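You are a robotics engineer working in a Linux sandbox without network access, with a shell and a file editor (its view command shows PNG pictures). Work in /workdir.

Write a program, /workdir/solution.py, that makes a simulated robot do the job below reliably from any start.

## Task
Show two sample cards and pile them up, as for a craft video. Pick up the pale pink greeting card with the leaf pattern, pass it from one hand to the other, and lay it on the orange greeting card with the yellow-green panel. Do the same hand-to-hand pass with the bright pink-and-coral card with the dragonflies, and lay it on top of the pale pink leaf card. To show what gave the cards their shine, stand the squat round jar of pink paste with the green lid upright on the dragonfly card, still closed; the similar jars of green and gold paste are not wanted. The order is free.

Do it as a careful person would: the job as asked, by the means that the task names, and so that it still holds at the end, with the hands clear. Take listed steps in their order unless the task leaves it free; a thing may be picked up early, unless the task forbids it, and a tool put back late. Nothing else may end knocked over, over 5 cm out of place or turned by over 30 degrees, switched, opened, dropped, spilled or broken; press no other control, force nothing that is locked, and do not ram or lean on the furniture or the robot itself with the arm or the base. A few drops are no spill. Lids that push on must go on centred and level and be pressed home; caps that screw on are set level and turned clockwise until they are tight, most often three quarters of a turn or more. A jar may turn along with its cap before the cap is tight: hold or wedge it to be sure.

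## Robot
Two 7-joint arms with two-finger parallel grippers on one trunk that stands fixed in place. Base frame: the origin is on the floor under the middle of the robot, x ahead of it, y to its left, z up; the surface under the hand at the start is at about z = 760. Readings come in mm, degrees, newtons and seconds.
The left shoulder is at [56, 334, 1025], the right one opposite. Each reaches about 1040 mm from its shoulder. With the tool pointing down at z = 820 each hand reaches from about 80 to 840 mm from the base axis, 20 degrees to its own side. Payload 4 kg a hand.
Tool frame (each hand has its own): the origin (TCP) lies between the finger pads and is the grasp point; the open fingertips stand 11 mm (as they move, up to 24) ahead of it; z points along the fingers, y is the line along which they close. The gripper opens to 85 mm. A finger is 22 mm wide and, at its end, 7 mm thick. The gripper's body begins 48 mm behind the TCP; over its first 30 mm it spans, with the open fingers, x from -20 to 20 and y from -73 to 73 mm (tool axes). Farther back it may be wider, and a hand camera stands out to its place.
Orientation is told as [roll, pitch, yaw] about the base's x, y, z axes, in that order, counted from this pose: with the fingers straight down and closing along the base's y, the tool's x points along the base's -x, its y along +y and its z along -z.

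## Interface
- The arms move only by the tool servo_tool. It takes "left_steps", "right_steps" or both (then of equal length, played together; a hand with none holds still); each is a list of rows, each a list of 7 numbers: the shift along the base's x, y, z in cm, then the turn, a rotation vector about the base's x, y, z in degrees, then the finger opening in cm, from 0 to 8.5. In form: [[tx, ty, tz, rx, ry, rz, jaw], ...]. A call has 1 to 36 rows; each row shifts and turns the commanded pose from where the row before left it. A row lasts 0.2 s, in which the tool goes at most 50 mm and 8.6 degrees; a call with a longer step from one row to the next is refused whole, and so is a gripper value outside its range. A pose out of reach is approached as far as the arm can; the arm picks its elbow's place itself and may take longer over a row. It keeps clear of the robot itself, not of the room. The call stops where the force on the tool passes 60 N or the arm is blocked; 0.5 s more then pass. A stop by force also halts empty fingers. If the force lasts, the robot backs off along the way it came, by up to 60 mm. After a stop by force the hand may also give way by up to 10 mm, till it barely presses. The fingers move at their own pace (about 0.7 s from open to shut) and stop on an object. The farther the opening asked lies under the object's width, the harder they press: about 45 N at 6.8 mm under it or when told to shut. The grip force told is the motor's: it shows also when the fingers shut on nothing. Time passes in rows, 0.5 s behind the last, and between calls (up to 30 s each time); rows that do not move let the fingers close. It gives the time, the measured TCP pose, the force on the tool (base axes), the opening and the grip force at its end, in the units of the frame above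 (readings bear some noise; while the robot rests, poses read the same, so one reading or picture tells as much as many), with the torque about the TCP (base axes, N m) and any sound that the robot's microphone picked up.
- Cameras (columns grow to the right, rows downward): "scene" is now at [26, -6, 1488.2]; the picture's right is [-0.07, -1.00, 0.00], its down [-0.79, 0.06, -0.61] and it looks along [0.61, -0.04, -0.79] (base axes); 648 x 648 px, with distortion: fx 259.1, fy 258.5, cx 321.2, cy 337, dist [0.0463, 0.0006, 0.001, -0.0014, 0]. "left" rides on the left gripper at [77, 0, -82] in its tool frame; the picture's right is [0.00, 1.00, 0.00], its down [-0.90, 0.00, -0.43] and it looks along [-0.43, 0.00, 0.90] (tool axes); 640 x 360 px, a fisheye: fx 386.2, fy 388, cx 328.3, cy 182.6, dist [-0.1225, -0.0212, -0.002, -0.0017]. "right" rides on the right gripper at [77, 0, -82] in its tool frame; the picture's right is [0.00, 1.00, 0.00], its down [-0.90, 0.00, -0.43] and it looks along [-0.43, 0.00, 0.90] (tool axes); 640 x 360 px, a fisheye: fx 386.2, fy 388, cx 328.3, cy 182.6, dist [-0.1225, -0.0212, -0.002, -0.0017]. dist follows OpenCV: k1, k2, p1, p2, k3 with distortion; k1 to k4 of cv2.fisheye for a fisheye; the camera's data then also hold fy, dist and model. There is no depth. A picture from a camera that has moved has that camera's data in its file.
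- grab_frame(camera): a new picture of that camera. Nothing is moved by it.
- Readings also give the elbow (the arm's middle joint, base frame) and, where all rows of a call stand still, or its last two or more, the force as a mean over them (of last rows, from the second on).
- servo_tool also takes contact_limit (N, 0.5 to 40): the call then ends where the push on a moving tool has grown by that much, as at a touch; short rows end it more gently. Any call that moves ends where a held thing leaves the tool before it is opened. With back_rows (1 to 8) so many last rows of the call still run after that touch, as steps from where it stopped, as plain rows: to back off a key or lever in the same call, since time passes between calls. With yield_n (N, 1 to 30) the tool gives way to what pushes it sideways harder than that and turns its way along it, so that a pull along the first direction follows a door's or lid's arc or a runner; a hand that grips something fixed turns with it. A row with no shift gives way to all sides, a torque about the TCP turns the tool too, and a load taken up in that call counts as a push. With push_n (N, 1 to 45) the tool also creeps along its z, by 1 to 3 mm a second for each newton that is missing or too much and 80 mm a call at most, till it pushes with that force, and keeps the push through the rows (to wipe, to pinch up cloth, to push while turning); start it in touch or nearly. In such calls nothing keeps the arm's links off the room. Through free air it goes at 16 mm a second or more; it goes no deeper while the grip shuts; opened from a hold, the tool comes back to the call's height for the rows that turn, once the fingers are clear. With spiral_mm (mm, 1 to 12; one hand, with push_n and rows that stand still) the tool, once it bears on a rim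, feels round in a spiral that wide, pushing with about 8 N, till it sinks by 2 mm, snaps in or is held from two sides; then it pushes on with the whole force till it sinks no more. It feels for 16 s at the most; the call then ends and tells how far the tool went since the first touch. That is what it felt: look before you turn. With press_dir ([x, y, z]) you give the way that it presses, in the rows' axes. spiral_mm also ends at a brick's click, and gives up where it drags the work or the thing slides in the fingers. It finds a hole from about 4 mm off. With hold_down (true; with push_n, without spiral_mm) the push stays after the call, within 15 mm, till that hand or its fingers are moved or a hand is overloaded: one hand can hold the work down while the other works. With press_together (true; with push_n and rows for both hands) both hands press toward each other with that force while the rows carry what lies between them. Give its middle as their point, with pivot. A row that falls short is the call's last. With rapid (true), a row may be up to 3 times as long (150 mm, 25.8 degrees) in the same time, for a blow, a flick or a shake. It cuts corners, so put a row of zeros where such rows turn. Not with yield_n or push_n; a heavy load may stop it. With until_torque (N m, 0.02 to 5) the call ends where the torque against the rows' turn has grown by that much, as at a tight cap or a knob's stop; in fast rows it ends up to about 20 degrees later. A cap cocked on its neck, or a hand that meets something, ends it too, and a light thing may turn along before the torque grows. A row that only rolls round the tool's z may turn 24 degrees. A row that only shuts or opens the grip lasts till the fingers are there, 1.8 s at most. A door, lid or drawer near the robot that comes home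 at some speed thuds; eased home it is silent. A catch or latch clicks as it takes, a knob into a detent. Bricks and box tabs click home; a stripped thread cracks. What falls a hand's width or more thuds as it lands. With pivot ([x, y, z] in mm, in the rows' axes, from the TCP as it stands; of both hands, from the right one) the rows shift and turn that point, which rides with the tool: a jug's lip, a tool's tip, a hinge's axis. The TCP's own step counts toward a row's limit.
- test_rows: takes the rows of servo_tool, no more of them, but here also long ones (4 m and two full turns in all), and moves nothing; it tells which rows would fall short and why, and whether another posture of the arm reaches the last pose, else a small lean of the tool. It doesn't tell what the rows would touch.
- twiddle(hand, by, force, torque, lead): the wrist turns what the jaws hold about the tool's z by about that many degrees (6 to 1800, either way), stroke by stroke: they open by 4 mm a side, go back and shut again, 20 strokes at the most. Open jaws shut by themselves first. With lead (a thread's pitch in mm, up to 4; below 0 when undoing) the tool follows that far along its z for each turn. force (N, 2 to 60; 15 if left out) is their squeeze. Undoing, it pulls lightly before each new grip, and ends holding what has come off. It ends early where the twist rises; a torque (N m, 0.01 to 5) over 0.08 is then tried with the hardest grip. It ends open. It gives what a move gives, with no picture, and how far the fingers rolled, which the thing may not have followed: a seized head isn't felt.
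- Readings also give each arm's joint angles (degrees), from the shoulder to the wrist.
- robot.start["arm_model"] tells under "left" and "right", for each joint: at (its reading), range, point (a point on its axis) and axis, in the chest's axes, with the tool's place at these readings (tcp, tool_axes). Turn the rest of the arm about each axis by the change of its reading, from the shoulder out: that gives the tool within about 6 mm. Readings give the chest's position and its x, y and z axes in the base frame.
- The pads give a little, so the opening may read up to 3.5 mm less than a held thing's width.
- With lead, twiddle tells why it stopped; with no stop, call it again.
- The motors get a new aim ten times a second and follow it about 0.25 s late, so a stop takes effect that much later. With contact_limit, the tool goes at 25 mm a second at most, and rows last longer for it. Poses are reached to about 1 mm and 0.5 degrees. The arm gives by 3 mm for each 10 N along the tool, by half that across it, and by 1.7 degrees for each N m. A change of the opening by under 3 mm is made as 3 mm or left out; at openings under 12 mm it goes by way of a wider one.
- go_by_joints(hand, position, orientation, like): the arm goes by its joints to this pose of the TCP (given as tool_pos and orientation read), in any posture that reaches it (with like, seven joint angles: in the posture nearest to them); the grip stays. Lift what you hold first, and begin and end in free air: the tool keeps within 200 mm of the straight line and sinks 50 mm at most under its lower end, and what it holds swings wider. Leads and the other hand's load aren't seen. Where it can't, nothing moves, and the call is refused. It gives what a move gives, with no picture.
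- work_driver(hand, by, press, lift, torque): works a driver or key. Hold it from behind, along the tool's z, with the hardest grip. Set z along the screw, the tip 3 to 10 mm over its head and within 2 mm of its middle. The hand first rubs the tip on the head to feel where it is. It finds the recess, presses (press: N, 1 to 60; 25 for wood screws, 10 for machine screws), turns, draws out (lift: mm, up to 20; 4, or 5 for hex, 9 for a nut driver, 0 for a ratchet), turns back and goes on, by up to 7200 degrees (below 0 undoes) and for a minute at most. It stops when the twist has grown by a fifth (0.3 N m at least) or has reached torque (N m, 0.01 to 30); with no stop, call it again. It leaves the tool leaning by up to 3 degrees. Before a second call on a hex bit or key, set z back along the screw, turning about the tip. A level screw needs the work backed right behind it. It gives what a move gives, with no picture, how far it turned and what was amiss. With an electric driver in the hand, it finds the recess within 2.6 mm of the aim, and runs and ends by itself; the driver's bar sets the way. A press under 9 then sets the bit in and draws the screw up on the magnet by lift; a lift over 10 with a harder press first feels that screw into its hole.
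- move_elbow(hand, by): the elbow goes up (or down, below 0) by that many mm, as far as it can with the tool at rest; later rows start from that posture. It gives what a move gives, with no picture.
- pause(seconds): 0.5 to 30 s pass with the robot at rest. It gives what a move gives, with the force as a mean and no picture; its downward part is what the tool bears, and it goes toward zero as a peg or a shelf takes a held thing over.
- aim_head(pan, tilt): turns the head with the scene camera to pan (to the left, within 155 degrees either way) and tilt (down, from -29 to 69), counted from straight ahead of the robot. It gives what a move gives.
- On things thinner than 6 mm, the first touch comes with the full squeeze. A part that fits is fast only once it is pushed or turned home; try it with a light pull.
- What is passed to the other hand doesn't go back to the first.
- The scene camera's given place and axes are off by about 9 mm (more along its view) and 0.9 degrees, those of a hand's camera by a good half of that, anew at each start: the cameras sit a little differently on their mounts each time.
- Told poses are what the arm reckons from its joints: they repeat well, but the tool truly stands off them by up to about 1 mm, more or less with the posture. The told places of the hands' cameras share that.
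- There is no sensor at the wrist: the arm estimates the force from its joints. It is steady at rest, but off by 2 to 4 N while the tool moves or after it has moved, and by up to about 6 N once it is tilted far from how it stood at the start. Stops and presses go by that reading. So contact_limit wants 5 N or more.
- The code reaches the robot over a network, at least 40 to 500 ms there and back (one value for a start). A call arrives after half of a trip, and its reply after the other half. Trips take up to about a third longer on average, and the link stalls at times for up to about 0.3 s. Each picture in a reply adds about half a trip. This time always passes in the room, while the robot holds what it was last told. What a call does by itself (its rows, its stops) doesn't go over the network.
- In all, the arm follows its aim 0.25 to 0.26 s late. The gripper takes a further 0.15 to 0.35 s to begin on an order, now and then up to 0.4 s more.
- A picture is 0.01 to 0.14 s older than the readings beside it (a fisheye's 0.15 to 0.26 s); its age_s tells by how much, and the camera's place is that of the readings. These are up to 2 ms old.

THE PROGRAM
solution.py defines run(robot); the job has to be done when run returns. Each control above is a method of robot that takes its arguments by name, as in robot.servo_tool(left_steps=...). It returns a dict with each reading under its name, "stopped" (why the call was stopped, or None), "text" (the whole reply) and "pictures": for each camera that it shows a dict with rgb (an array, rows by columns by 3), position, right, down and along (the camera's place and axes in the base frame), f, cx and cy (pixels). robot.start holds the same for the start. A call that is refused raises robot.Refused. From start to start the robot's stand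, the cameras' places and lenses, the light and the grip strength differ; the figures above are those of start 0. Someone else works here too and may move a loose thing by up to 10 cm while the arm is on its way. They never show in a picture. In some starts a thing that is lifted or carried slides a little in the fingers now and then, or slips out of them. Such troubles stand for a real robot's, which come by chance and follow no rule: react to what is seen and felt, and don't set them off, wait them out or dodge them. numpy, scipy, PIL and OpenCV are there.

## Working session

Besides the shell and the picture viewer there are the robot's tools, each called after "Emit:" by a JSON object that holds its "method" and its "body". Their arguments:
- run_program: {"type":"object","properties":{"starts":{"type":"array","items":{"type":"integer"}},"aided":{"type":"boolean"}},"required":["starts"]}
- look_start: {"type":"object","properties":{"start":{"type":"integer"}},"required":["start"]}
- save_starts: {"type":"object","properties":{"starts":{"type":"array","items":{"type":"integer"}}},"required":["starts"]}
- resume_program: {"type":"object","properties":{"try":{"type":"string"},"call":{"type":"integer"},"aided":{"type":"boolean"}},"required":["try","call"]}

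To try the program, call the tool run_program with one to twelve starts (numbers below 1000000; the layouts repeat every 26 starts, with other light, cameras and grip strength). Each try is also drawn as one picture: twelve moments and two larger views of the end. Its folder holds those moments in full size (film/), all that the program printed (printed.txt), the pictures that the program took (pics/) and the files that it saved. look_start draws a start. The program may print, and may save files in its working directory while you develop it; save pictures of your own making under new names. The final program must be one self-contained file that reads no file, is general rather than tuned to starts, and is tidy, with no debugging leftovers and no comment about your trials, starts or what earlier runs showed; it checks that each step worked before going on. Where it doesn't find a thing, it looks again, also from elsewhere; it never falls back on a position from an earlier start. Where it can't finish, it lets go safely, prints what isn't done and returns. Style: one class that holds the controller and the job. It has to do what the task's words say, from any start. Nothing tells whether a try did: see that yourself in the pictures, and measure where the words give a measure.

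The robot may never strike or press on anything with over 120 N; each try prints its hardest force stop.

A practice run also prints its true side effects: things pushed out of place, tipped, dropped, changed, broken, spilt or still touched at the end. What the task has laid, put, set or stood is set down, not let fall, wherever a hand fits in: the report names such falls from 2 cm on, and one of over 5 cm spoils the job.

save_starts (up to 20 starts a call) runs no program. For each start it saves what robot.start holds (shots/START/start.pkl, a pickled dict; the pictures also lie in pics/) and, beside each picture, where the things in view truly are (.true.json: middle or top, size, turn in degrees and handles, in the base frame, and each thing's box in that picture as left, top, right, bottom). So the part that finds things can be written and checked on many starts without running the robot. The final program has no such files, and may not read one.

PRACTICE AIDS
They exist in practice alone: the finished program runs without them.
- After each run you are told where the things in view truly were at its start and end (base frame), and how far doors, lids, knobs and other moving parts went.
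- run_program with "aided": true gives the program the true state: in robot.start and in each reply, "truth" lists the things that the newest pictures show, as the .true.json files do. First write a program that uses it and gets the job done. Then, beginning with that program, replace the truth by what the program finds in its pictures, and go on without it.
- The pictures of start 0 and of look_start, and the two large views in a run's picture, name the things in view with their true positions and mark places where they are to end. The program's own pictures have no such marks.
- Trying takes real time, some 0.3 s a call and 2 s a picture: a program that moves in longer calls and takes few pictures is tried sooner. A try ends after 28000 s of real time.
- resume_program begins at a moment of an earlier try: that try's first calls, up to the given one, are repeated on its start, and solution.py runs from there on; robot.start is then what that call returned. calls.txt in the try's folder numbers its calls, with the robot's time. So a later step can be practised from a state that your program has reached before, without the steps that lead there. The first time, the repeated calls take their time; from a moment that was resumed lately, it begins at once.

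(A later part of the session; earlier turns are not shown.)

Emit:
{"method": "run_program", "body": {"starts": [1040,1041,1042,2083,2084,2085,31206,31207,31208,520009,520010,520025]}}

```text
start 1040: the program ran to its end; ended at 168 s after 92 calls; force stops 0; side effects: none; picture: runs/023_start1040/film.png
truly, at the start (base frame, mm): pale pink greeting card middle [500.0, -50.0, 857.0], turned -90.0 degrees; orange greeting card middle [777.0, 112.0, 767.0], turned -111.0 degrees; dragonfly greeting card middle [533.0, 182.0, 847.0], turned -90.0 degrees; pink mousse jar middle [907.0, -9.0, 784.0], turned -88.0 degrees; pale pink greeting card front middle [500.0, -50.0, 859.0], turned to -0.0 degrees (shut 0.0, open 178.0); dragonfly greeting card front middle [533.0, 182.0, 849.0], turned to -0.0 degrees (shut 0.0, open 178.0); gift box middle [530.0, -50.0, 808.0], turned -90.0 degrees; wooden card rack middle [530.0, 200.0, 803.0], turned -90.0 degrees; yellow blending tool middle [660.0, -155.0, 796.0], turned -90.0 degrees; wooden stamp middle [635.0, -255.0, 772.0], turned -82.0 degrees; wooden stamp middle [700.0, -240.0, 772.0], turned -96.0 degrees; pink blending tool middle [730.0, -155.0, 796.0], turned -90.0 degrees; coral dye pad lid middle [706.0, -44.0, 778.0], turned -66.0 degrees; coral dye ink pad middle [706.0, -44.0, 773.0], turned -66.0 degrees; pink dye pad lid middle [689.0, -7.0, 778.0], turned -66.0 degrees; pink dye ink pad middle [689.0, -7.0, 773.0], turned -66.0 degrees
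truly, at the end (base frame, mm): pale pink greeting card middle [783.0, 125.0, 769.0], turned -107.0 degrees; orange greeting card middle [777.0, 112.0, 767.0], turned -111.0 degrees; dragonfly greeting card middle [783.0, 120.0, 772.0], turned -108.0 degrees; pink mousse jar middle [785.0, 119.0, 792.0], turned -88.0 degrees; wooden stamp middle [635.0, -255.0, 772.0], turned -82.0 degrees; wooden card rack middle [530.0, 200.0, 803.0], turned -90.0 degrees; pink mousse lid middle [785.0, 119.0, 808.0], turned -88.0 degrees; orange card flap middle [735.0, 125.0, 768.0], turned to -0.0 degrees (shut 0.0, open 178.0); yellow blending tool middle [660.0, -155.0, 796.0], turned -90.0 degrees; wooden stamp middle [700.0, -240.0, 772.0], turned -96.0 degrees; dragonfly greeting card front middle [783.0, 120.0, 773.0], turned to -0.0 degrees (shut 0.0, open 178.0); pale pink greeting card front middle [783.0, 125.0, 771.0], turned to -0.0 degrees (shut 0.0, open 178.0); glass craft mat middle [795.0, 197.0, 763.0], turned -90.0 degrees; cream card panel middle [695.0, -385.0, 760.0], turned -87.0 degrees; gift box middle [530.0, -50.0, 809.0], turned -90.0 degrees; pink blending tool middle [730.0, -155.0, 796.0], turned -90.0 degrees
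truly, parts that move: pale pink greeting card front turns from 0 (shut) to 178 (open) degrees: -0 at the start, -0 to -0 on the way, -0 at the end; dragonfly greeting card front turns from 0 (shut) to 178 (open) degrees: -0 at the start, -0 to -0 on the way, -0 at the end; leaf folder flap turns from 0 (shut) to 178 (open) degrees: -0 at the start, -0 to -0 on the way, -0 at the end; orange card flap turns from 0 (shut) to 178 (open) degrees: -0 at the start, -0 to -0 on the way, -0 at the end; punch lever turns from 0 (shut) to 15 (open) degrees: -0 at the start, -0 to -0 on the way, -0 at the end; flower folder flap turns from 0 (shut) to 178 (open) degrees: -0 at the start, -0 to -0 on the way, -0 at the end
Done: both cards are passed and piled up, and the jar stands on top.

start 1041: the program ran to its end; ended at 158 s after 91 calls; force stops 0; side effects: none; picture: runs/023_start1041/film.png
truly, at the start (base frame, mm): pale pink greeting card middle [450.0, -150.0, 857.0], turned -90.0 degrees; orange greeting card middle [727.0, 12.0, 767.0], turned -111.0 degrees; dragonfly greeting card middle [483.0, 82.0, 847.0], turned -90.0 degrees; pink mousse jar middle [857.0, -109.0, 784.0], turned -88.0 degrees; pale pink greeting card front middle [450.0, -150.0, 859.0], turned to -0.0 degrees (shut 0.0, open 178.0); gift box middle [480.0, -150.0, 808.0], turned -90.0 degrees; yellow blending tool middle [610.0, -255.0, 796.0], turned -90.0 degrees; dragonfly greeting card front middle [483.0, 82.0, 849.0], turned to -0.0 degrees (shut 0.0, open 178.0); coral dye pad lid middle [656.0, -144.0, 778.0], turned -66.0 degrees; pink dye pad lid middle [639.0, -107.0, 778.0], turned -66.0 degrees; pink blending tool middle [680.0, -255.0,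 796.0], turned -90.0 degrees; coral dye ink pad middle [656.0, -144.0, 773.0], turned -66.0 degrees; wooden stamp middle [585.0, -355.0, 772.0], turned -82.0 degrees; pink dye ink pad middle [639.0, -107.0, 773.0], turned -66.0 degrees; wooden card rack middle [480.0, 100.0, 803.0], turned -90.0 degrees; wooden stamp middle [650.0, -340.0, 772.0], turned -96.0 degrees
truly, at the end (base frame, mm): orange greeting card middle [727.0, 12.0, 767.0], turned -111.0 degrees; dragonfly greeting card middle [735.0, 25.0, 772.0], turned -108.0 degrees; pink mousse jar middle [734.0, 25.0, 792.0], turned -88.0 degrees; pink blending tool middle [680.0, -255.0, 796.0], turned -90.0 degrees; yellow blending tool middle [610.0, -255.0, 796.0], turned -90.0 degrees; coral dye pad lid middle [656.0, -144.0, 778.0], turned -66.0 degrees; yellow pigment pad lid middle [769.0, -118.0, 815.0], turned -119.0 degrees; white blending tool middle [750.0, -252.0, 796.0], turned -90.0 degrees; pink dye pad lid middle [639.0, -107.0, 778.0], turned -66.0 degrees; yellow pigment ink pad middle [769.0, -118.0, 809.0], turned -119.0 degrees; pink dye ink pad middle [639.0, -107.0, 773.0], turned -66.0 degrees; red pigment pad lid middle [770.0, -116.0, 797.0], turned -114.0 degrees; red pigment ink pad middle [770.0, -116.0, 791.0], turned -114.0 degrees; green pigment pad lid middle [768.0, -113.0, 779.0], turned -112.0 degrees; wooden stamp middle [650.0, -340.0, 772.0], turned -96.0 degrees; green pigment ink pad middle [768.0, -113.0, 773.0], turned -112.0 degrees
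truly, parts that move: pale pink greeting card front turns from 0 (shut) to 178 (open) degrees: -0 at the start, -0 to -0 on the way, -0 at the end; dragonfly greeting card front turns from 0 (shut) to 178 (open) degrees: -0 at the start, -0 to -0 on the way, -0 at the end; leaf folder flap turns from 0 (shut) to 178 (open) degrees: -0 at the start, -0 to -0 on the way, -0 at the end; orange card flap turns from 0 (shut) to 178 (open) degrees: -0 at the start, -0 to -0 on the way, -0 at the end; punch lever turns from 0 (shut) to 15 (open) degrees: -0 at the start, -0 to -0 on the way, -0 at the end; flower folder flap turns from 0 (shut) to 178 (open) degrees: -0 at the start, -0 to -0 on the way, -0 at the end
Done: both cards are passed and piled up, and the jar stands on top.

start 1042: the program ran to its end; ended at 180 s after 91 calls; force stops 0; side effects: none; picture: runs/023_start1042/film.png
truly, at the start (base frame, mm): pale pink greeting card middle [450.0, -100.0, 857.0], turned -90.0 degrees; orange greeting card middle [727.0, 62.0, 767.0], turned -111.0 degrees; dragonfly greeting card middle [483.0, 132.0, 847.0], turned -90.0 degrees; pink mousse jar middle [857.0, -59.0, 784.0], turned -88.0 degrees; pale pink greeting card front middle [450.0, -100.0, 859.0], turned to -0.0 degrees (shut 0.0, open 178.0); dragonfly greeting card front middle [483.0, 132.0, 849.0], turned to -0.0 degrees (shut 0.0, open 178.0); gift box middle [480.0, -100.0, 808.0], turned -90.0 degrees; yellow blending tool middle [610.0, -205.0, 796.0], turned -90.0 degrees; wooden card rack middle [480.0, 150.0, 803.0], turned -90.0 degrees; pink blending tool middle [680.0, -205.0, 796.0], turned -90.0 degrees; coral dye pad lid middle [656.0, -94.0, 778.0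], turned -66.0 degrees; pink dye pad lid middle [639.0, -57.0, 778.0], turned -66.0 degrees; coral dye ink pad middle [656.0, -94.0, 773.0], turned -66.0 degrees; wooden stamp middle [585.0, -305.0, 772.0], turned -82.0 degrees; pink dye ink pad middle [639.0, -57.0, 773.0], turned -66.0 degrees; wooden stamp middle [650.0, -290.0, 772.0], turned -96.0 degrees
truly, at the end (base frame, mm): pale pink greeting card middle [734.0, 75.0, 769.0], turned -108.0 degrees; orange greeting card middle [727.0, 62.0, 767.0], turned -111.0 degrees; dragonfly greeting card middle [735.0, 69.0, 772.0], turned -108.0 degrees; pink mousse jar middle [735.0, 69.0, 792.0], turned -88.0 degrees; pink blending tool middle [680.0, -205.0, 796.0], turned -90.0 degrees; yellow blending tool middle [610.0, -205.0, 796.0], turned -90.0 degrees; white blending tool middle [750.0, -202.0, 796.0], turned -90.0 degrees; coral dye pad lid middle [656.0, -94.0, 778.0], turned -66.0 degrees; wooden stamp middle [650.0, -290.0, 772.0], turned -96.0 degrees; wooden card rack middle [480.0, 150.0, 803.0], turned -90.0 degrees; coral dye ink pad middle [656.0, -94.0, 773.0], turned -66.0 degrees; yellow pigment pad lid middle [769.0, -68.0, 815.0], turned -119.0 degrees; wooden stamp middle [585.0, -305.0, 772.0], turned -82.0 degrees; punch lever middle [799.0, -290.0, 807.0], turned to -0.0 degrees (shut 0.0, open 15.0); yellow pigment ink pad middle [769.0, -68.0, 809.0], turned -119.0 degrees; pink dye pad lid middle [639.0, -57.0, 778.0], turned -66.0 degrees
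truly, parts that move: pale pink greeting card front turns from 0 (shut) to 178 (open) degrees: -0 at the start, -0 to -0 on the way, -0 at the end; dragonfly greeting card front turns from 0 (shut) to 178 (open) degrees: -0 at the start, -0 to -0 on the way, -0 at the end; leaf folder flap turns from 0 (shut) to 178 (open) degrees: -0 at the start, -0 to -0 on the way, -0 at the end; flower folder flap turns from 0 (shut) to 178 (open) degrees: -0 at the start, -0 to -0 on the way, -0 at the end; orange card flap turns from 0 (shut) to 178 (open) degrees: -0 at the start, -0 to -0 on the way, -0 at the end; punch lever turns from 0 (shut) to 15 (open) degrees: -0 at the start, -0 to -0 on the way, -0 at the end
Done: both cards are passed and piled up, and the jar stands on top.

start 2083: the program ran to its end; ended at 173 s after 104 calls; force stops 0; side effects: none; picture: runs/023_start2083/film.png
truly, at the start (base frame, mm): pale pink greeting card middle [500.0, -50.0, 857.0], turned -90.0 degrees; orange greeting card middle [777.0, 112.0, 767.0], turned -111.0 degrees; dragonfly greeting card middle [533.0, 182.0, 847.0], turned -90.0 degrees; pink mousse jar middle [907.0, -9.0, 784.0], turned -88.0 degrees; pale pink greeting card front middle [500.0, -50.0, 859.0], turned to -0.0 degrees (shut 0.0, open 178.0); gift box middle [530.0, -50.0, 808.0], turned -90.0 degrees; yellow blending tool middle [660.0, -155.0, 796.0], turned -90.0 degrees; dragonfly greeting card front middle [533.0, 182.0, 849.0], turned to -0.0 degrees (shut 0.0, open 178.0); wooden stamp middle [635.0, -255.0, 772.0], turned -82.0 degrees; pink blending tool middle [730.0, -155.0, 796.0], turned -90.0 degrees; coral dye pad lid middle [706.0, -44.0, 778.0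], turned -66.0 degrees; wooden stamp middle [700.0, -240.0, 772.0], turned -96.0 degrees; pink dye pad lid middle [689.0, -7.0, 778.0], turned -66.0 degrees; coral dye ink pad middle [706.0, -44.0, 773.0], turned -66.0 degrees; pink dye ink pad middle [689.0, -7.0, 773.0], turned -66.0 degrees; wooden card rack middle [530.0, 200.0, 803.0], turned -90.0 degrees
truly, at the end (base frame, mm): pale pink greeting card middle [788.0, 127.0, 769.0], turned -106.0 degrees; orange greeting card middle [777.0, 112.0, 767.0], turned -111.0 degrees; dragonfly greeting card middle [785.0, 119.0, 772.0], turned -107.0 degrees; pink mousse jar middle [784.0, 119.0, 792.0], turned -89.0 degrees; wooden stamp middle [635.0, -255.0, 772.0], turned -82.0 degrees; wooden card rack middle [530.0, 200.0, 803.0], turned -90.0 degrees; pink mousse lid middle [785.0, 119.0, 808.0], turned -89.0 degrees; orange card flap middle [735.0, 125.0, 768.0], turned to -0.0 degrees (shut 0.0, open 178.0); yellow blending tool middle [660.0, -155.0, 796.0], turned -90.0 degrees; wooden stamp middle [700.0, -240.0, 772.0], turned -96.0 degrees; dragonfly greeting card front middle [785.0, 119.0, 773.0], turned to -0.0 degrees (shut 0.0, open 178.0); glass craft mat middle [795.0, 197.0, 763.0], turned -90.0 degrees; pale pink greeting card front middle [788.0, 127.0, 770.0], turned to -0.0 degrees (shut 0.0, open 178.0); cream card panel middle [695.0, -385.0, 760.0], turned -87.0 degrees; gift box middle [530.0, -50.0, 809.0], turned -90.0 degrees; pink blending tool middle [730.0, -155.0, 796.0], turned -90.0 degrees
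truly, parts that move: pale pink greeting card front turns from 0 (shut) to 178 (open) degrees: -0 at the start, -0 to -0 on the way, -0 at the end; dragonfly greeting card front turns from 0 (shut) to 178 (open) degrees: -0 at the start, -0 to -0 on the way, -0 at the end; leaf folder flap turns from 0 (shut) to 178 (open) degrees: -0 at the start, -0 to -0 on the way, -0 at the end; orange card flap turns from 0 (shut) to 178 (open) degrees: -0 at the start, -0 to -0 on the way, -0 at the end; punch lever turns from 0 (shut) to 15 (open) degrees: -0 at the start, -0 to -0 on the way, -0 at the end; flower folder flap turns from 0 (shut) to 178 (open) degrees: -0 at the start, -0 to -0 on the way, -0 at the end
Done: both cards are passed and piled up, and the jar stands on top.

start 2084: the program ran to its end; ended at 170 s after 91 calls; force stops 0; side effects: none; picture: runs/023_start2084/film.png
truly, at the start (base frame, mm): pale pink greeting card middle [450.0, -150.0, 857.0], turned -90.0 degrees; orange greeting card middle [727.0, 12.0, 767.0], turned -111.0 degrees; dragonfly greeting card middle [483.0, 82.0, 847.0], turned -90.0 degrees; pink mousse jar middle [857.0, -109.0, 784.0], turned -88.0 degrees; pale pink greeting card front middle [450.0, -150.0, 859.0], turned to -0.0 degrees (shut 0.0, open 178.0); dragonfly greeting card front middle [483.0, 82.0, 849.0], turned to -0.0 degrees (shut 0.0, open 178.0); wooden card rack middle [480.0, 100.0, 803.0], turned -90.0 degrees; gift box middle [480.0, -150.0, 808.0], turned -90.0 degrees; yellow blending tool middle [610.0, -255.0, 796.0], turned -90.0 degrees; pink dye pad lid middle [639.0, -107.0, 778.0], turned -66.0 degrees; coral dye pad lid middle [656.0, -144.0, 778.0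], turned -66.0 degrees; pink dye ink pad middle [639.0, -107.0, 773.0], turned -66.0 degrees; wooden stamp middle [585.0, -355.0, 772.0], turned -82.0 degrees; pink blending tool middle [680.0, -255.0, 796.0], turned -90.0 degrees; orange card flap middle [685.0, 25.0, 768.0], turned to -0.0 degrees (shut 0.0, open 178.0); wooden stamp middle [650.0, -340.0, 772.0], turned -96.0 degrees
truly, at the end (base frame, mm): pale pink greeting card middle [734.0, 26.0, 769.0], turned -108.0 degrees; orange greeting card middle [727.0, 12.0, 767.0], turned -111.0 degrees; dragonfly greeting card middle [736.0, 23.0, 772.0], turned -109.0 degrees; pink mousse jar middle [736.0, 23.0, 792.0], turned -88.0 degrees; pink blending tool middle [680.0, -255.0, 796.0], turned -90.0 degrees; yellow blending tool middle [610.0, -255.0, 796.0], turned -90.0 degrees; coral dye pad lid middle [656.0, -144.0, 778.0], turned -66.0 degrees; yellow pigment pad lid middle [769.0, -118.0, 815.0], turned -119.0 degrees; white blending tool middle [750.0, -252.0, 796.0], turned -90.0 degrees; pink dye pad lid middle [639.0, -107.0, 778.0], turned -66.0 degrees; yellow pigment ink pad middle [769.0, -118.0, 809.0], turned -119.0 degrees; pink dye ink pad middle [639.0, -107.0, 773.0], turned -66.0 degrees; red pigment pad lid middle [770.0, -116.0, 797.0], turned -114.0 degrees; red pigment ink pad middle [770.0, -116.0, 791.0], turned -114.0 degrees; green pigment pad lid middle [768.0, -113.0, 779.0], turned -112.0 degrees; wooden stamp middle [650.0, -340.0, 772.0], turned -96.0 degrees
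truly, parts that move: pale pink greeting card front turns from 0 (shut) to 178 (open) degrees: -0 at the start, -0 to -0 on the way, -0 at the end; dragonfly greeting card front turns from 0 (shut) to 178 (open) degrees: -0 at the start, -0 to -0 on the way, -0 at the end; orange card flap turns from 0 (shut) to 178 (open) degrees: -0 at the start, -0 to -0 on the way, -0 at the end; leaf folder flap turns from 0 (shut) to 178 (open) degrees: -0 at the start, -0 to -0 on the way, -0 at the end; punch lever turns from 0 (shut) to 15 (open) degrees: -0 at the start, -0 to -0 on the way, -0 at the end; flower folder flap turns from 0 (shut) to 178 (open) degrees: -0 at the start, -0 to -0 on the way, -0 at the end
Done: both cards are passed and piled up, and the jar stands on top.

start 2085: the program ran to its end; ended at 193 s after 91 calls; force stops 0; side effects: none; picture: runs/023_start2085/film.png
truly, at the start (base frame, mm): pale pink greeting card middle [450.0, -100.0, 857.0], turned -90.0 degrees; orange greeting card middle [727.0, 62.0, 767.0], turned -111.0 degrees; dragonfly greeting card middle [483.0, 132.0, 847.0], turned -90.0 degrees; pink mousse jar middle [857.0, -59.0, 784.0], turned -88.0 degrees; pale pink greeting card front middle [450.0, -100.0, 859.0], turned to -0.0 degrees (shut 0.0, open 178.0); dragonfly greeting card front middle [483.0, 132.0, 849.0], turned to -0.0 degrees (shut 0.0, open 178.0); gift box middle [480.0, -100.0, 808.0], turned -90.0 degrees; wooden card rack middle [480.0, 150.0, 803.0], turned -90.0 degrees; yellow blending tool middle [610.0, -205.0, 796.0], turned -90.0 degrees; pink blending tool middle [680.0, -205.0, 796.0], turned -90.0 degrees; wooden stamp middle [585.0, -305.0, 772.0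], turned -82.0 degrees; coral dye pad lid middle [656.0, -94.0, 778.0], turned -66.0 degrees; pink dye pad lid middle [639.0, -57.0, 778.0], turned -66.0 degrees; coral dye ink pad middle [656.0, -94.0, 773.0], turned -66.0 degrees; wooden stamp middle [650.0, -290.0, 772.0], turned -96.0 degrees; pink dye ink pad middle [639.0, -57.0, 773.0], turned -66.0 degrees
truly, at the end (base frame, mm): pale pink greeting card middle [734.0, 77.0, 769.0], turned -109.0 degrees; orange greeting card middle [727.0, 62.0, 767.0], turned -111.0 degrees; dragonfly greeting card middle [734.0, 67.0, 772.0], turned -108.0 degrees; pink mousse jar middle [734.0, 67.0, 792.0], turned -88.0 degrees; pink blending tool middle [680.0, -205.0, 796.0], turned -90.0 degrees; yellow blending tool middle [610.0, -205.0, 796.0], turned -90.0 degrees; white blending tool middle [750.0, -202.0, 796.0], turned -90.0 degrees; coral dye pad lid middle [656.0, -94.0, 778.0], turned -66.0 degrees; wooden stamp middle [650.0, -290.0, 772.0], turned -96.0 degrees; wooden card rack middle [480.0, 150.0, 803.0], turned -90.0 degrees; coral dye ink pad middle [656.0, -94.0, 773.0], turned -66.0 degrees; yellow pigment pad lid middle [769.0, -68.0, 815.0], turned -119.0 degrees; wooden stamp middle [585.0, -305.0, 772.0], turned -82.0 degrees; punch lever middle [799.0, -290.0, 807.0], turned to -0.0 degrees (shut 0.0, open 15.0); yellow pigment ink pad middle [769.0, -68.0, 809.0], turned -119.0 degrees; pink dye pad lid middle [639.0, -57.0, 778.0], turned -66.0 degrees
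truly, parts that move: pale pink greeting card front turns from 0 (shut) to 178 (open) degrees: -0 at the start, -0 to -0 on the way, -0 at the end; dragonfly greeting card front turns from 0 (shut) to 178 (open) degrees: -0 at the start, -0 to -0 on the way, -0 at the end; leaf folder flap turns from 0 (shut) to 178 (open) degrees: -0 at the start, -0 to -0 on the way, -0 at the end; flower folder flap turns from 0 (shut) to 178 (open) degrees: -0 at the start, -0 to -0 on the way, -0 at the end; orange card flap turns from 0 (shut) to 178 (open) degrees: -0 at the start, -0 to -0 on the way, -0 at the end; punch lever turns from 0 (shut) to 15 (open) degrees: -0 at the start, -0 to -0 on the way, -0 at the end
Done: both cards are passed and piled up, and the jar stands on top.

start 31206: the program ran to its end; ended at 165 s after 100 calls; force stops 0; side effects: none; picture: runs/023_start31206/film.png
truly, at the start (base frame, mm): pale pink greeting card middle [500.0, -50.0, 857.0], turned -90.0 degrees; orange greeting card middle [777.0, 112.0, 767.0], turned -111.0 degrees; dragonfly greeting card middle [533.0, 182.0, 847.0], turned -90.0 degrees; pink mousse jar middle [907.0, -9.0, 784.0], turned -88.0 degrees; pale pink greeting card front middle [500.0, -50.0, 859.0], turned to -0.0 degrees (shut 0.0, open 178.0); dragonfly greeting card front middle [533.0, 182.0, 849.0], turned to -0.0 degrees (shut 0.0, open 178.0); gift box middle [530.0, -50.0, 808.0], turned -90.0 degrees; wooden card rack middle [530.0, 200.0, 803.0], turned -90.0 degrees; yellow blending tool middle [660.0, -155.0, 796.0], turned -90.0 degrees; wooden stamp middle [635.0, -255.0, 772.0], turned -82.0 degrees; coral dye pad lid middle [706.0, -44.0, 778.0],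 turned -66.0 degrees; pink blending tool middle [730.0, -155.0, 796.0], turned -90.0 degrees; pink dye pad lid middle [689.0, -7.0, 778.0], turned -66.0 degrees; coral dye ink pad middle [706.0, -44.0, 773.0], turned -66.0 degrees; pink dye ink pad middle [689.0, -7.0, 773.0], turned -66.0 degrees; wooden stamp middle [700.0, -240.0, 772.0], turned -96.0 degrees
truly, at the end (base frame, mm): pale pink greeting card middle [782.0, 123.0, 769.0], turned -108.0 degrees; orange greeting card middle [777.0, 112.0, 767.0], turned -111.0 degrees; dragonfly greeting card middle [784.0, 115.0, 772.0], turned -107.0 degrees; pink mousse jar middle [782.0, 115.0, 792.0], turned -88.0 degrees; wooden stamp middle [635.0, -255.0, 772.0], turned -82.0 degrees; wooden card rack middle [530.0, 200.0, 803.0], turned -90.0 degrees; pink mousse lid middle [782.0, 115.0, 808.0], turned -88.0 degrees; orange card flap middle [735.0, 125.0, 768.0], turned to -0.0 degrees (shut 0.0, open 178.0); yellow blending tool middle [660.0, -155.0, 796.0], turned -90.0 degrees; wooden stamp middle [700.0, -240.0, 772.0], turned -96.0 degrees; pale pink greeting card front middle [782.0, 123.0, 771.0], turned to -0.0 degrees (shut 0.0, open 178.0); dragonfly greeting card front middle [784.0, 115.0, 773.0], turned to -0.0 degrees (shut 0.0, open 178.0); glass craft mat middle [795.0, 197.0, 763.0], turned -90.0 degrees; cream card panel middle [695.0, -385.0, 760.0], turned -87.0 degrees; gift box middle [530.0, -50.0, 809.0], turned -90.0 degrees; pink blending tool middle [730.0, -155.0, 796.0], turned -90.0 degrees
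truly, parts that move: pale pink greeting card front turns from 0 (shut) to 178 (open) degrees: -0 at the start, -0 to -0 on the way, -0 at the end; dragonfly greeting card front turns from 0 (shut) to 178 (open) degrees: -0 at the start, -0 to -0 on the way, -0 at the end; leaf folder flap turns from 0 (shut) to 178 (open) degrees: -0 at the start, -0 to -0 on the way, -0 at the end; orange card flap turns from 0 (shut) to 178 (open) degrees: -0 at the start, -0 to -0 on the way, -0 at the end; punch lever turns from 0 (shut) to 15 (open) degrees: -0 at the start, -0 to -0 on the way, -0 at the end; flower folder flap turns from 0 (shut) to 178 (open) degrees: -0 at the start, -0 to -0 on the way, -0 at the end
Done: both cards are passed and piled up, and the jar stands on top.

start 31207: the program ran to its end; ended at 168 s after 91 calls; force stops 0; side effects: none; picture: runs/023_start31207/film.png
truly, at the start (base frame, mm): pale pink greeting card middle [450.0, -150.0, 857.0], turned -90.0 degrees; orange greeting card middle [727.0, 12.0, 767.0], turned -111.0 degrees; dragonfly greeting card middle [483.0, 82.0, 847.0], turned -90.0 degrees; pink mousse jar middle [857.0, -109.0, 784.0], turned -88.0 degrees; dragonfly greeting card front middle [483.0, 82.0, 849.0], turned to -0.0 degrees (shut 0.0, open 178.0); pale pink greeting card front middle [450.0, -150.0, 859.0], turned to -0.0 degrees (shut 0.0, open 178.0); wooden card rack middle [480.0, 100.0, 803.0], turned -90.0 degrees; gift box middle [480.0, -150.0, 808.0], turned -90.0 degrees; yellow blending tool middle [610.0, -255.0, 796.0], turned -90.0 degrees; wooden stamp middle [585.0, -355.0, 772.0], turned -82.0 degrees; orange card flap middle [685.0, 25.0, 768.0],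 turned to -0.0 degrees (shut 0.0, open 178.0); pink blending tool middle [680.0, -255.0, 796.0], turned -90.0 degrees; glass craft mat middle [745.0, 97.0, 763.0], turned -90.0 degrees; coral dye pad lid middle [656.0, -144.0, 778.0], turned -66.0 degrees; wooden stamp middle [650.0, -340.0, 772.0], turned -96.0 degrees; pink dye pad lid middle [639.0, -107.0, 778.0], turned -66.0 degrees
truly, at the end (base frame, mm): pale pink greeting card middle [734.0, 28.0, 769.0], turned -109.0 degrees; orange greeting card middle [727.0, 12.0, 767.0], turned -111.0 degrees; dragonfly greeting card middle [734.0, 22.0, 772.0], turned -110.0 degrees; pink mousse jar middle [735.0, 22.0, 792.0], turned -88.0 degrees; pink blending tool middle [680.0, -255.0, 796.0], turned -90.0 degrees; yellow blending tool middle [610.0, -255.0, 796.0], turned -90.0 degrees; coral dye pad lid middle [656.0, -144.0, 778.0], turned -66.0 degrees; yellow pigment pad lid middle [769.0, -118.0, 815.0], turned -119.0 degrees; white blending tool middle [750.0, -252.0, 796.0], turned -90.0 degrees; pink dye pad lid middle [639.0, -107.0, 778.0], turned -66.0 degrees; yellow pigment ink pad middle [769.0, -118.0, 809.0], turned -119.0 degrees; pink dye ink pad middle [639.0, -107.0, 773.0], turned -66.0 degrees; red pigment pad lid middle [770.0, -116.0, 797.0], turned -114.0 degrees; red pigment ink pad middle [770.0, -116.0, 791.0], turned -114.0 degrees; green pigment pad lid middle [768.0, -113.0, 779.0], turned -112.0 degrees; wooden stamp middle [650.0, -340.0, 772.0], turned -96.0 degrees
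truly, parts that move: dragonfly greeting card front turns from 0 (shut) to 178 (open) degrees: -0 at the start, -0 to -0 on the way, -0 at the end; pale pink greeting card front turns from 0 (shut) to 178 (open) degrees: -0 at the start, -0 to -0 on the way, -0 at the end; orange card flap turns from 0 (shut) to 178 (open) degrees: -0 at the start, -0 to -0 on the way, -0 at the end; leaf folder flap turns from 0 (shut) to 178 (open) degrees: -0 at the start, -0 to -0 on the way, -0 at the end; punch lever turns from 0 (shut) to 15 (open) degrees: -0 at the start, -0 to -0 on the way, -0 at the end; flower folder flap turns from 0 (shut) to 178 (open) degrees: -0 at the start, -0 to -0 on the way, -0 at the end
Done: both cards are passed and piled up, and the jar stands on top.

start 31208: the program ran to its end; ended at 157 s after 91 calls; force stops 0; side effects: none; picture: runs/023_start31208/film.png
truly, at the start (base frame, mm): pale pink greeting card middle [450.0, -100.0, 857.0], turned -90.0 degrees; orange greeting card middle [727.0, 62.0, 767.0], turned -111.0 degrees; dragonfly greeting card middle [483.0, 132.0, 847.0], turned -90.0 degrees; pink mousse jar middle [857.0, -59.0, 784.0], turned -88.0 degrees; dragonfly greeting card front middle [483.0, 132.0, 849.0], turned to -0.0 degrees (shut 0.0, open 178.0); pale pink greeting card front middle [450.0, -100.0, 859.0], turned to -0.0 degrees (shut 0.0, open 178.0); wooden card rack middle [480.0, 150.0, 803.0], turned -90.0 degrees; gift box middle [480.0, -100.0, 808.0], turned -90.0 degrees; yellow blending tool middle [610.0, -205.0, 796.0], turned -90.0 degrees; wooden stamp middle [585.0, -305.0, 772.0], turned -82.0 degrees; pink blending tool middle [680.0, -205.0, 796.0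], turned -90.0 degrees; wooden stamp middle [650.0, -290.0, 772.0], turned -96.0 degrees; coral dye pad lid middle [656.0, -94.0, 778.0], turned -66.0 degrees; coral dye ink pad middle [656.0, -94.0, 773.0], turned -66.0 degrees; pink dye pad lid middle [639.0, -57.0, 778.0], turned -66.0 degrees; pink dye ink pad middle [639.0, -57.0, 773.0], turned -66.0 degrees
truly, at the end (base frame, mm): pale pink greeting card middle [737.0, 79.0, 769.0], turned -109.0 degrees; orange greeting card middle [727.0, 62.0, 767.0], turned -111.0 degrees; dragonfly greeting card middle [738.0, 72.0, 772.0], turned -108.0 degrees; pink mousse jar middle [738.0, 71.0, 792.0], turned -88.0 degrees; pink blending tool middle [680.0, -205.0, 796.0], turned -90.0 degrees; yellow blending tool middle [610.0, -205.0, 796.0], turned -90.0 degrees; white blending tool middle [750.0, -202.0, 796.0], turned -90.0 degrees; coral dye pad lid middle [656.0, -94.0, 778.0], turned -66.0 degrees; wooden stamp middle [650.0, -290.0, 772.0], turned -96.0 degrees; wooden card rack middle [480.0, 150.0, 803.0], turned -90.0 degrees; coral dye ink pad middle [656.0, -94.0, 773.0], turned -66.0 degrees; yellow pigment pad lid middle [769.0, -68.0, 815.0], turned -119.0 degrees; wooden stamp middle [585.0, -305.0, 772.0], turned -82.0 degrees; punch lever middle [799.0, -290.0, 807.0], turned to -0.0 degrees (shut 0.0, open 15.0); yellow pigment ink pad middle [769.0, -68.0, 809.0], turned -119.0 degrees; pink dye pad lid middle [639.0, -57.0, 778.0], turned -66.0 degrees
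truly, parts that move: dragonfly greeting card front turns from 0 (shut) to 178 (open) degrees: -0 at the start, -0 to -0 on the way, -0 at the end; pale pink greeting card front turns from 0 (shut) to 178 (open) degrees: -0 at the start, -0 to -0 on the way, -0 at the end; leaf folder flap turns from 0 (shut) to 178 (open) degrees: -0 at the start, -0 to -0 on the way, -0 at the end; flower folder flap turns from 0 (shut) to 178 (open) degrees: -0 at the start, -0 to -0 on the way, -0 at the end; orange card flap turns from 0 (shut) to 178 (open) degrees: -0 at the start, -0 to -0 on the way, -0 at the end; punch lever turns from 0 (shut) to 15 (open) degrees: -0 at the start, -0 to -0 on the way, -0 at the end
Done: both cards are passed and piled up, and the jar stands on top.

start 520009: the program ran to its end; ended at 161 s after 92 calls; force stops 0; side effects: none; picture: runs/023_start520009/film.png
truly, at the start (base frame, mm): pale pink greeting card middle [500.0, -50.0, 857.0], turned -90.0 degrees; orange greeting card middle [777.0, 112.0, 767.0], turned -111.0 degrees; dragonfly greeting card middle [533.0, 183.0, 847.0], turned -90.0 degrees; pale pink greeting card front middle [500.0, -50.0, 859.0], turned to -0.0 degrees (shut 0.0, open 178.0); dragonfly greeting card front middle [533.0, 183.0, 849.0], turned to -0.0 degrees (shut 0.0, open 178.0); wooden card rack middle [530.0, 200.0, 803.0], turned -90.0 degrees; gift box middle [530.0, -50.0, 808.0], turned -90.0 degrees; yellow blending tool middle [660.0, -155.0, 796.0], turned -90.0 degrees; wooden stamp middle [635.0, -255.0, 772.0], turned -82.0 degrees; pink dye pad lid middle [689.0, -7.0, 778.0], turned -66.0 degrees; coral dye pad lid middle [706.0, -44.0, 778.0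], turned -66.0 degrees; pink blending tool middle [730.0, -155.0, 796.0], turned -90.0 degrees; pink dye ink pad middle [689.0, -7.0, 773.0], turned -66.0 degrees; coral dye ink pad middle [706.0, -44.0, 773.0], turned -66.0 degrees; wooden stamp middle [700.0, -240.0, 772.0], turned -96.0 degrees; orange card flap middle [735.0, 125.0, 768.0], turned to -0.0 degrees (shut 0.0, open 178.0)
truly, at the end (base frame, mm): orange greeting card middle [777.0, 112.0, 767.0], turned -111.0 degrees; dragonfly greeting card middle [786.0, 126.0, 772.0], turned -109.0 degrees; pink mousse jar middle [785.0, 127.0, 792.0], turned -88.0 degrees; wooden stamp middle [635.0, -255.0, 772.0], turned -82.0 degrees; wooden card rack middle [530.0, 200.0, 803.0], turned -90.0 degrees; pink mousse lid middle [785.0, 126.0, 808.0], turned -88.0 degrees; orange card flap middle [735.0, 125.0, 768.0], turned to -0.0 degrees (shut 0.0, open 178.0); yellow blending tool middle [660.0, -155.0, 796.0], turned -90.0 degrees; wooden stamp middle [700.0, -240.0, 772.0], turned -96.0 degrees; dragonfly greeting card front middle [786.0, 126.0, 773.0], turned to -0.0 degrees (shut 0.0, open 178.0); glass craft mat middle [795.0, 198.0, 763.0], turned -90.0 degrees; cream card panel middle [695.0, -385.0, 760.0], turned -87.0 degrees; gift box middle [530.0, -50.0, 809.0], turned -90.0 degrees; pink blending tool middle [730.0, -155.0, 796.0], turned -90.0 degrees; pink dye pad lid middle [689.0, -7.0, 778.0], turned -66.0 degrees; pink dye ink pad middle [689.0, -7.0, 773.0], turned -66.0 degrees
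truly, parts that move: pale pink greeting card front turns from 0 (shut) to 178 (open) degrees: -0 at the start, -0 to -0 on the way, -0 at the end; dragonfly greeting card front turns from 0 (shut) to 178 (open) degrees: -0 at the start, -0 to -0 on the way, -0 at the end; orange card flap turns from 0 (shut) to 178 (open) degrees: -0 at the start, -0 to -0 on the way, -0 at the end; leaf folder flap turns from 0 (shut) to 178 (open) degrees: -0 at the start, -0 to -0 on the way, -0 at the end; flower folder flap turns from 0 (shut) to 178 (open) degrees: -0 at the start, -0 to -0 on the way, -0 at the end; punch lever turns from 0 (shut) to 15 (open) degrees: -0 at the start, -0 to -0 on the way, -0 at the end
Done: both cards are passed and piled up, and the jar stands on top.

start 520010: the program ran to its end; ended at 160 s after 91 calls; force stops 0; side effects: none; picture: runs/023_start520010/film.png
truly, at the start (base frame, mm): pale pink greeting card middle [450.0, -150.0, 857.0], turned -90.0 degrees; orange greeting card middle [727.0, 12.0, 767.0], turned -111.0 degrees; dragonfly greeting card middle [483.0, 82.0, 847.0], turned -90.0 degrees; pink mousse jar middle [857.0, -109.0, 784.0], turned -88.0 degrees; dragonfly greeting card front middle [483.0, 82.0, 849.0], turned to -0.0 degrees (shut 0.0, open 178.0); pale pink greeting card front middle [450.0, -150.0, 859.0], turned to -0.0 degrees (shut 0.0, open 178.0); wooden card rack middle [480.0, 100.0, 803.0], turned -90.0 degrees; gift box middle [480.0, -150.0, 808.0], turned -90.0 degrees; yellow blending tool middle [610.0, -255.0, 796.0], turned -90.0 degrees; orange card flap middle [685.0, 25.0, 768.0], turned to -0.0 degrees (shut 0.0, open 178.0); wooden stamp middle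 [585.0, -355.0, 772.0], turned -82.0 degrees; pink dye pad lid middle [639.0, -107.0, 778.0], turned -66.0 degrees; coral dye pad lid middle [656.0, -144.0, 778.0], turned -66.0 degrees; pink blending tool middle [680.0, -255.0, 796.0], turned -90.0 degrees; pink dye ink pad middle [639.0, -107.0, 773.0], turned -66.0 degrees; coral dye ink pad middle [656.0, -144.0, 773.0], turned -66.0 degrees
truly, at the end (base frame, mm): pale pink greeting card middle [734.0, 26.0, 769.0], turned -108.0 degrees; orange greeting card middle [727.0, 12.0, 767.0], turned -111.0 degrees; dragonfly greeting card middle [736.0, 18.0, 772.0], turned -108.0 degrees; pink mousse jar middle [735.0, 19.0, 792.0], turned -88.0 degrees; pink blending tool middle [680.0, -255.0, 796.0], turned -90.0 degrees; yellow blending tool middle [610.0, -255.0, 796.0], turned -90.0 degrees; coral dye pad lid middle [656.0, -144.0, 778.0], turned -66.0 degrees; yellow pigment pad lid middle [769.0, -118.0, 815.0], turned -119.0 degrees; white blending tool middle [750.0, -252.0, 796.0], turned -90.0 degrees; pink dye pad lid middle [639.0, -107.0, 778.0], turned -66.0 degrees; yellow pigment ink pad middle [769.0, -118.0, 809.0], turned -119.0 degrees; pink dye ink pad middle [639.0, -107.0, 773.0], turned -66.0 degrees; red pigment pad lid middle [770.0, -116.0, 797.0], turned -114.0 degrees; red pigment ink pad middle [770.0, -116.0, 791.0], turned -114.0 degrees; green pigment pad lid middle [768.0, -113.0, 779.0], turned -112.0 degrees; wooden stamp middle [650.0, -340.0, 772.0], turned -96.0 degrees
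truly, parts that move: dragonfly greeting card front turns from 0 (shut) to 178 (open) degrees: -0 at the start, -0 to -0 on the way, -0 at the end; pale pink greeting card front turns from 0 (shut) to 178 (open) degrees: -0 at the start, -0 to -0 on the way, -0 at the end; orange card flap turns from 0 (shut) to 178 (open) degrees: -0 at the start, -0 to -0 on the way, -0 at the end; leaf folder flap turns from 0 (shut) to 178 (open) degrees: -0 at the start, -0 to -0 on the way, -0 at the end; punch lever turns from 0 (shut) to 15 (open) degrees: -0 at the start, -0 to -0 on the way, -0 at the end; flower folder flap turns from 0 (shut) to 178 (open) degrees: -0 at the start, -0 to -0 on the way, -0 at the end
Done: both cards are passed and piled up, and the jar stands on top.

start 520025: the program ran to its end; ended at 167 s after 91 calls; force stops 0; side effects: none; picture: runs/023_start520025/film.png
truly, at the start (base frame, mm): pale pink greeting card middle [450.0, -100.0, 857.0], turned -90.0 degrees; orange greeting card middle [727.0, 62.0, 767.0], turned -111.0 degrees; dragonfly greeting card middle [483.0, 132.0, 847.0], turned -90.0 degrees; pink mousse jar middle [857.0, -59.0, 784.0], turned -88.0 degrees; dragonfly greeting card front middle [483.0, 132.0, 849.0], turned to -0.0 degrees (shut 0.0, open 178.0); pale pink greeting card front middle [450.0, -100.0, 859.0], turned to -0.0 degrees (shut 0.0, open 178.0); wooden card rack middle [480.0, 150.0, 803.0], turned -90.0 degrees; gift box middle [480.0, -100.0, 808.0], turned -90.0 degrees; yellow blending tool middle [610.0, -205.0, 796.0], turned -90.0 degrees; wooden stamp middle [585.0, -305.0, 772.0], turned -82.0 degrees; orange card flap middle [685.0, 75.0, 768.0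], turned to -0.0 degrees (shut 0.0, open 178.0); pink dye pad lid middle [639.0, -57.0, 778.0], turned -66.0 degrees; coral dye pad lid middle [656.0, -94.0, 778.0], turned -66.0 degrees; pink blending tool middle [680.0, -205.0, 796.0], turned -90.0 degrees; pink dye ink pad middle [639.0, -57.0, 773.0], turned -66.0 degrees; coral dye ink pad middle [656.0, -94.0, 773.0], turned -66.0 degrees
truly, at the end (base frame, mm): pale pink greeting card middle [733.0, 76.0, 769.0], turned -108.0 degrees; orange greeting card middle [727.0, 62.0, 767.0], turned -111.0 degrees; dragonfly greeting card middle [734.0, 68.0, 772.0], turned -108.0 degrees; pink mousse jar middle [733.0, 68.0, 792.0], turned -88.0 degrees; pink blending tool middle [680.0, -205.0, 796.0], turned -90.0 degrees; yellow blending tool middle [610.0, -205.0, 796.0], turned -90.0 degrees; white blending tool middle [750.0, -202.0, 796.0], turned -90.0 degrees; coral dye pad lid middle [656.0, -94.0, 778.0], turned -66.0 degrees; wooden stamp middle [650.0, -290.0, 772.0], turned -96.0 degrees; wooden card rack middle [480.0, 150.0, 803.0], turned -90.0 degrees; coral dye ink pad middle [656.0, -94.0, 773.0], turned -66.0 degrees; yellow pigment pad lid middle [769.0, -68.0, 815.0], turned -119.0 degrees; wooden stamp middle [585.0, -305.0, 772.0], turned -82.0 degrees; punch lever middle [799.0, -290.0, 807.0], turned to -0.0 degrees (shut 0.0, open 15.0); yellow pigment ink pad middle [769.0, -68.0, 809.0], turned -119.0 degrees; pink dye pad lid middle [639.0, -57.0, 778.0], turned -66.0 degrees
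truly, parts that move: dragonfly greeting card front turns from 0 (shut) to 178 (open) degrees: -0 at the start, -0 to -0 on the way, -0 at the end; pale pink greeting card front turns from 0 (shut) to 178 (open) degrees: -0 at the start, -0 to -0 on the way, -0 at the end; orange card flap turns from 0 (shut) to 178 (open) degrees: -0 at the start, -0 to -0 on the way, -0 at the end; leaf folder flap turns from 0 (shut) to 178 (open) degrees: -0 at the start, -0 to -0 on the way, -0 at the end; flower folder flap turns from 0 (shut) to 178 (open) degrees: -0 at the start, -0 to -0 on the way, -0 at the end; punch lever turns from 0 (shut) to 15 (open) degrees: -0 at the start, -0 to -0 on the way, -0 at the end
Done: both cards are passed and piled up, and the jar stands on top.
```

```bash
cd /workdir; cmp solution.py dev/main.py && echo same; ls runs | grep 023; echo; cat runs/023_start2083/printed.txt; echo ----; cat runs/023_start2083/calls.txt | cut -c1-170 | tail -45
```

```text
same
023_start1040
023_start1041
023_start1042
023_start2083
023_start2084
023_start2085
023_start31206
023_start31207
023_start31208
023_start520009
023_start520010
023_start520025

Done: both cards are passed and piled up, and the jar stands on top.
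----
60 99.2 s servo_tool
61 101.1 s servo_tool
62 102.9 s servo_tool
63 104.5 s servo_tool
64 107.3 s servo_tool
65 108.9 s servo_tool
66 110.7 s servo_tool
67 110.7 s grab_frame
68 111.0 s test_rows
69 113.6 s servo_tool
70 113.7 s grab_frame
71 115.4 s servo_tool
72 117.2 s servo_tool
73 119.2 s servo_tool
74 120.9 s servo_tool
75 124.3 s servo_tool
76 124.4 s grab_frame
77 126.3 s servo_tool
78 132.6 s servo_tool
79 132.6 s test_rows
80 132.7 s test_rows
81 135.0 s servo_tool
82 135.1 s grab_frame
83 137.2 s servo_tool
84 137.3 s grab_frame
85 140.9 s servo_tool
86 142.4 s servo_tool
87 144.1 s servo_tool
88 145.7 s servo_tool
89 148.1 s servo_tool
90 148.1 s grab_frame
91 148.8 s test_rows
92 148.9 s test_rows
93 150.1 s servo_tool
94 150.1 s grab_frame
95 152.2 s servo_tool
96 152.2 s grab_frame
97 155.9 s servo_tool
98 157.5 s servo_tool
99 162.7 s servo_tool
100 166.3 s servo_tool
101 167.8 s servo_tool
102 170.4 s servo_tool
103 170.5 s grab_frame
104 172.5 s servo_tool
```

```bash
cd /workdir; cat runs/023_start31206/printed.txt; echo ----; cat runs/023_start31206/calls.txt | cut -c1-150; ls runs/023_start31206 runs/023_start31206/pics; wc -l runs/023_*/calls.txt
```

```text
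Done: both cards are passed and piled up, and the jar stands on top.
----
1 2.0 s servo_tool
2 3.2 s aim_head
3 3.3 s grab_frame
4 9.3 s servo_tool
5 9.3 s grab_frame
6 9.5 s grab_frame
7 13.1 s servo_tool
8 13.8 s servo_tool
9 15.8 s servo_tool
10 15.9 s grab_frame
11 16.0 s grab_frame
12 16.8 s servo_tool
13 17.6 s servo_tool
14 20.6 s servo_tool
15 20.7 s grab_frame
16 20.8 s grab_frame
17 23.5 s servo_tool
18 24.3 s servo_tool
19 26.0 s servo_tool
20 26.1 s grab_frame
21 26.3 s grab_frame
22 28.0 s servo_tool
23 28.8 s servo_tool
24 30.2 s servo_tool
25 30.2 s grab_frame
26 30.4 s grab_frame
27 34.6 s servo_tool
28 34.7 s grab_frame
29 34.9 s grab_frame
30 37.5 s servo_tool
31 37.6 s grab_frame
32 37.7 s grab_frame
33 48.4 s servo_tool
34 50.6 s servo_tool
35 50.7 s grab_frame
36 53.0 s servo_tool
37 53.1 s grab_frame
38 55.0 s servo_tool
39 57.0 s servo_tool
40 59.4 s servo_tool
41 59.5 s grab_frame
42 62.0 s servo_tool
43 64.0 s servo_tool
44 65.5 s servo_tool
45 67.3 s servo_tool
46 70.3 s servo_tool
47 72.8 s servo_tool
48 75.3 s servo_tool
49 75.4 s grab_frame
50 75.7 s test_rows
51 78.0 s servo_tool
52 78.1 s grab_frame
53 79.9 s servo_tool
54 81.6 s servo_tool
55 83.6 s servo_tool
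56 85.7 s servo_tool
57 88.3 s servo_tool
58 88.4 s grab_frame
59 91.7 s servo_tool
60 94.0 s servo_tool
61 94.1 s grab_frame
62 96.5 s servo_tool
63 96.5 s grab_frame
64 98.2 s servo_tool
65 100.8 s servo_tool
66 104.0 s servo_tool
67 104.1 s grab_frame
68 106.6 s servo_tool
69 108.6 s servo_tool
70 110.4 s servo_tool
71 112.0 s servo_tool
72 114.7 s servo_tool
73 116.3 s servo_tool
74 118.2 s servo_tool
75 118.3 s grab_frame
76 118.5 s test_rows
77 121.2 s servo_tool
78 121.3 s grab_frame
79 123.1 s servo_tool
80 124.9 s servo_tool
81 126.9 s servo_tool
82 128.6 s servo_tool
83 132.0 s servo_tool
84 132.1 s grab_frame
85 134.0 s servo_tool
86 140.2 s servo_tool
87 140.3 s test_rows
88 140.3 s test_rows
89 142.7 s servo_tool
90 142.8 s grab_frame
91 144.8 s servo_tool
92 144.9 s grab_frame
93 148.4 s servo_tool
94 150.2 s servo_tool
95 155.4 s servo_tool
96 158.7 s servo_tool
97 160.4 s servo_tool
98 162.9 s servo_tool
99 163.0 s grab_frame
100 164.9 s servo_tool
runs/023_start31206:
calls.txt
film
film.png
pics
printed.txt
solution.py

runs/023_start31206/pics:
000_left.json
000_left.png
000_right.json
000_right.png
000_scene.json
000_scene.png
003_scene.json
003_scene.png
006_left.json
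006_left.png
007_right.json
007_right.png
012_left.json
012_left.png
013_right.json
013_right.png
017_left.json
017_left.png
018_right.json
018_right.png
023_left.json
023_left.png
024_right.json
024_right.png
029_left.json
029_left.png
030_right.json
030_right.png
033_left.json
033_left.png
034_right.json
034_right.png
036_left.json
036_left.png
037_right.json
037_right.png
041_left.json
041_left.png
043_left.json
043_left.png
048_left.json
048_left.png
059_right.json
059_right.png
063_right.json
063_right.png
070_right.json
070_right.png
074_right.json
074_right.png
076_right.json
076_right.png
082_right.json
082_right.png
092_left.json
092_left.png
095_left.json
095_left.png
103_left.json
103_left.png
110_left.json
110_left.png
112_left.json
112_left.png
121_left.json
121_left.png
   92 runs/023_start1040/calls.txt
   91 runs/023_start1041/calls.txt
   91 runs/023_start1042/calls.txt
  104 runs/023_start2083/calls.txt
   91 runs/023_start2084/calls.txt
   91 runs/023_start2085/calls.txt
  100 runs/023_start31206/calls.txt
   91 runs/023_start31207/calls.txt
   91 runs/023_start31208/calls.txt
   92 runs/023_start520009/calls.txt
   91 runs/023_start520010/calls.txt
   91 runs/023_start520025/calls.txt
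 1116 total
```

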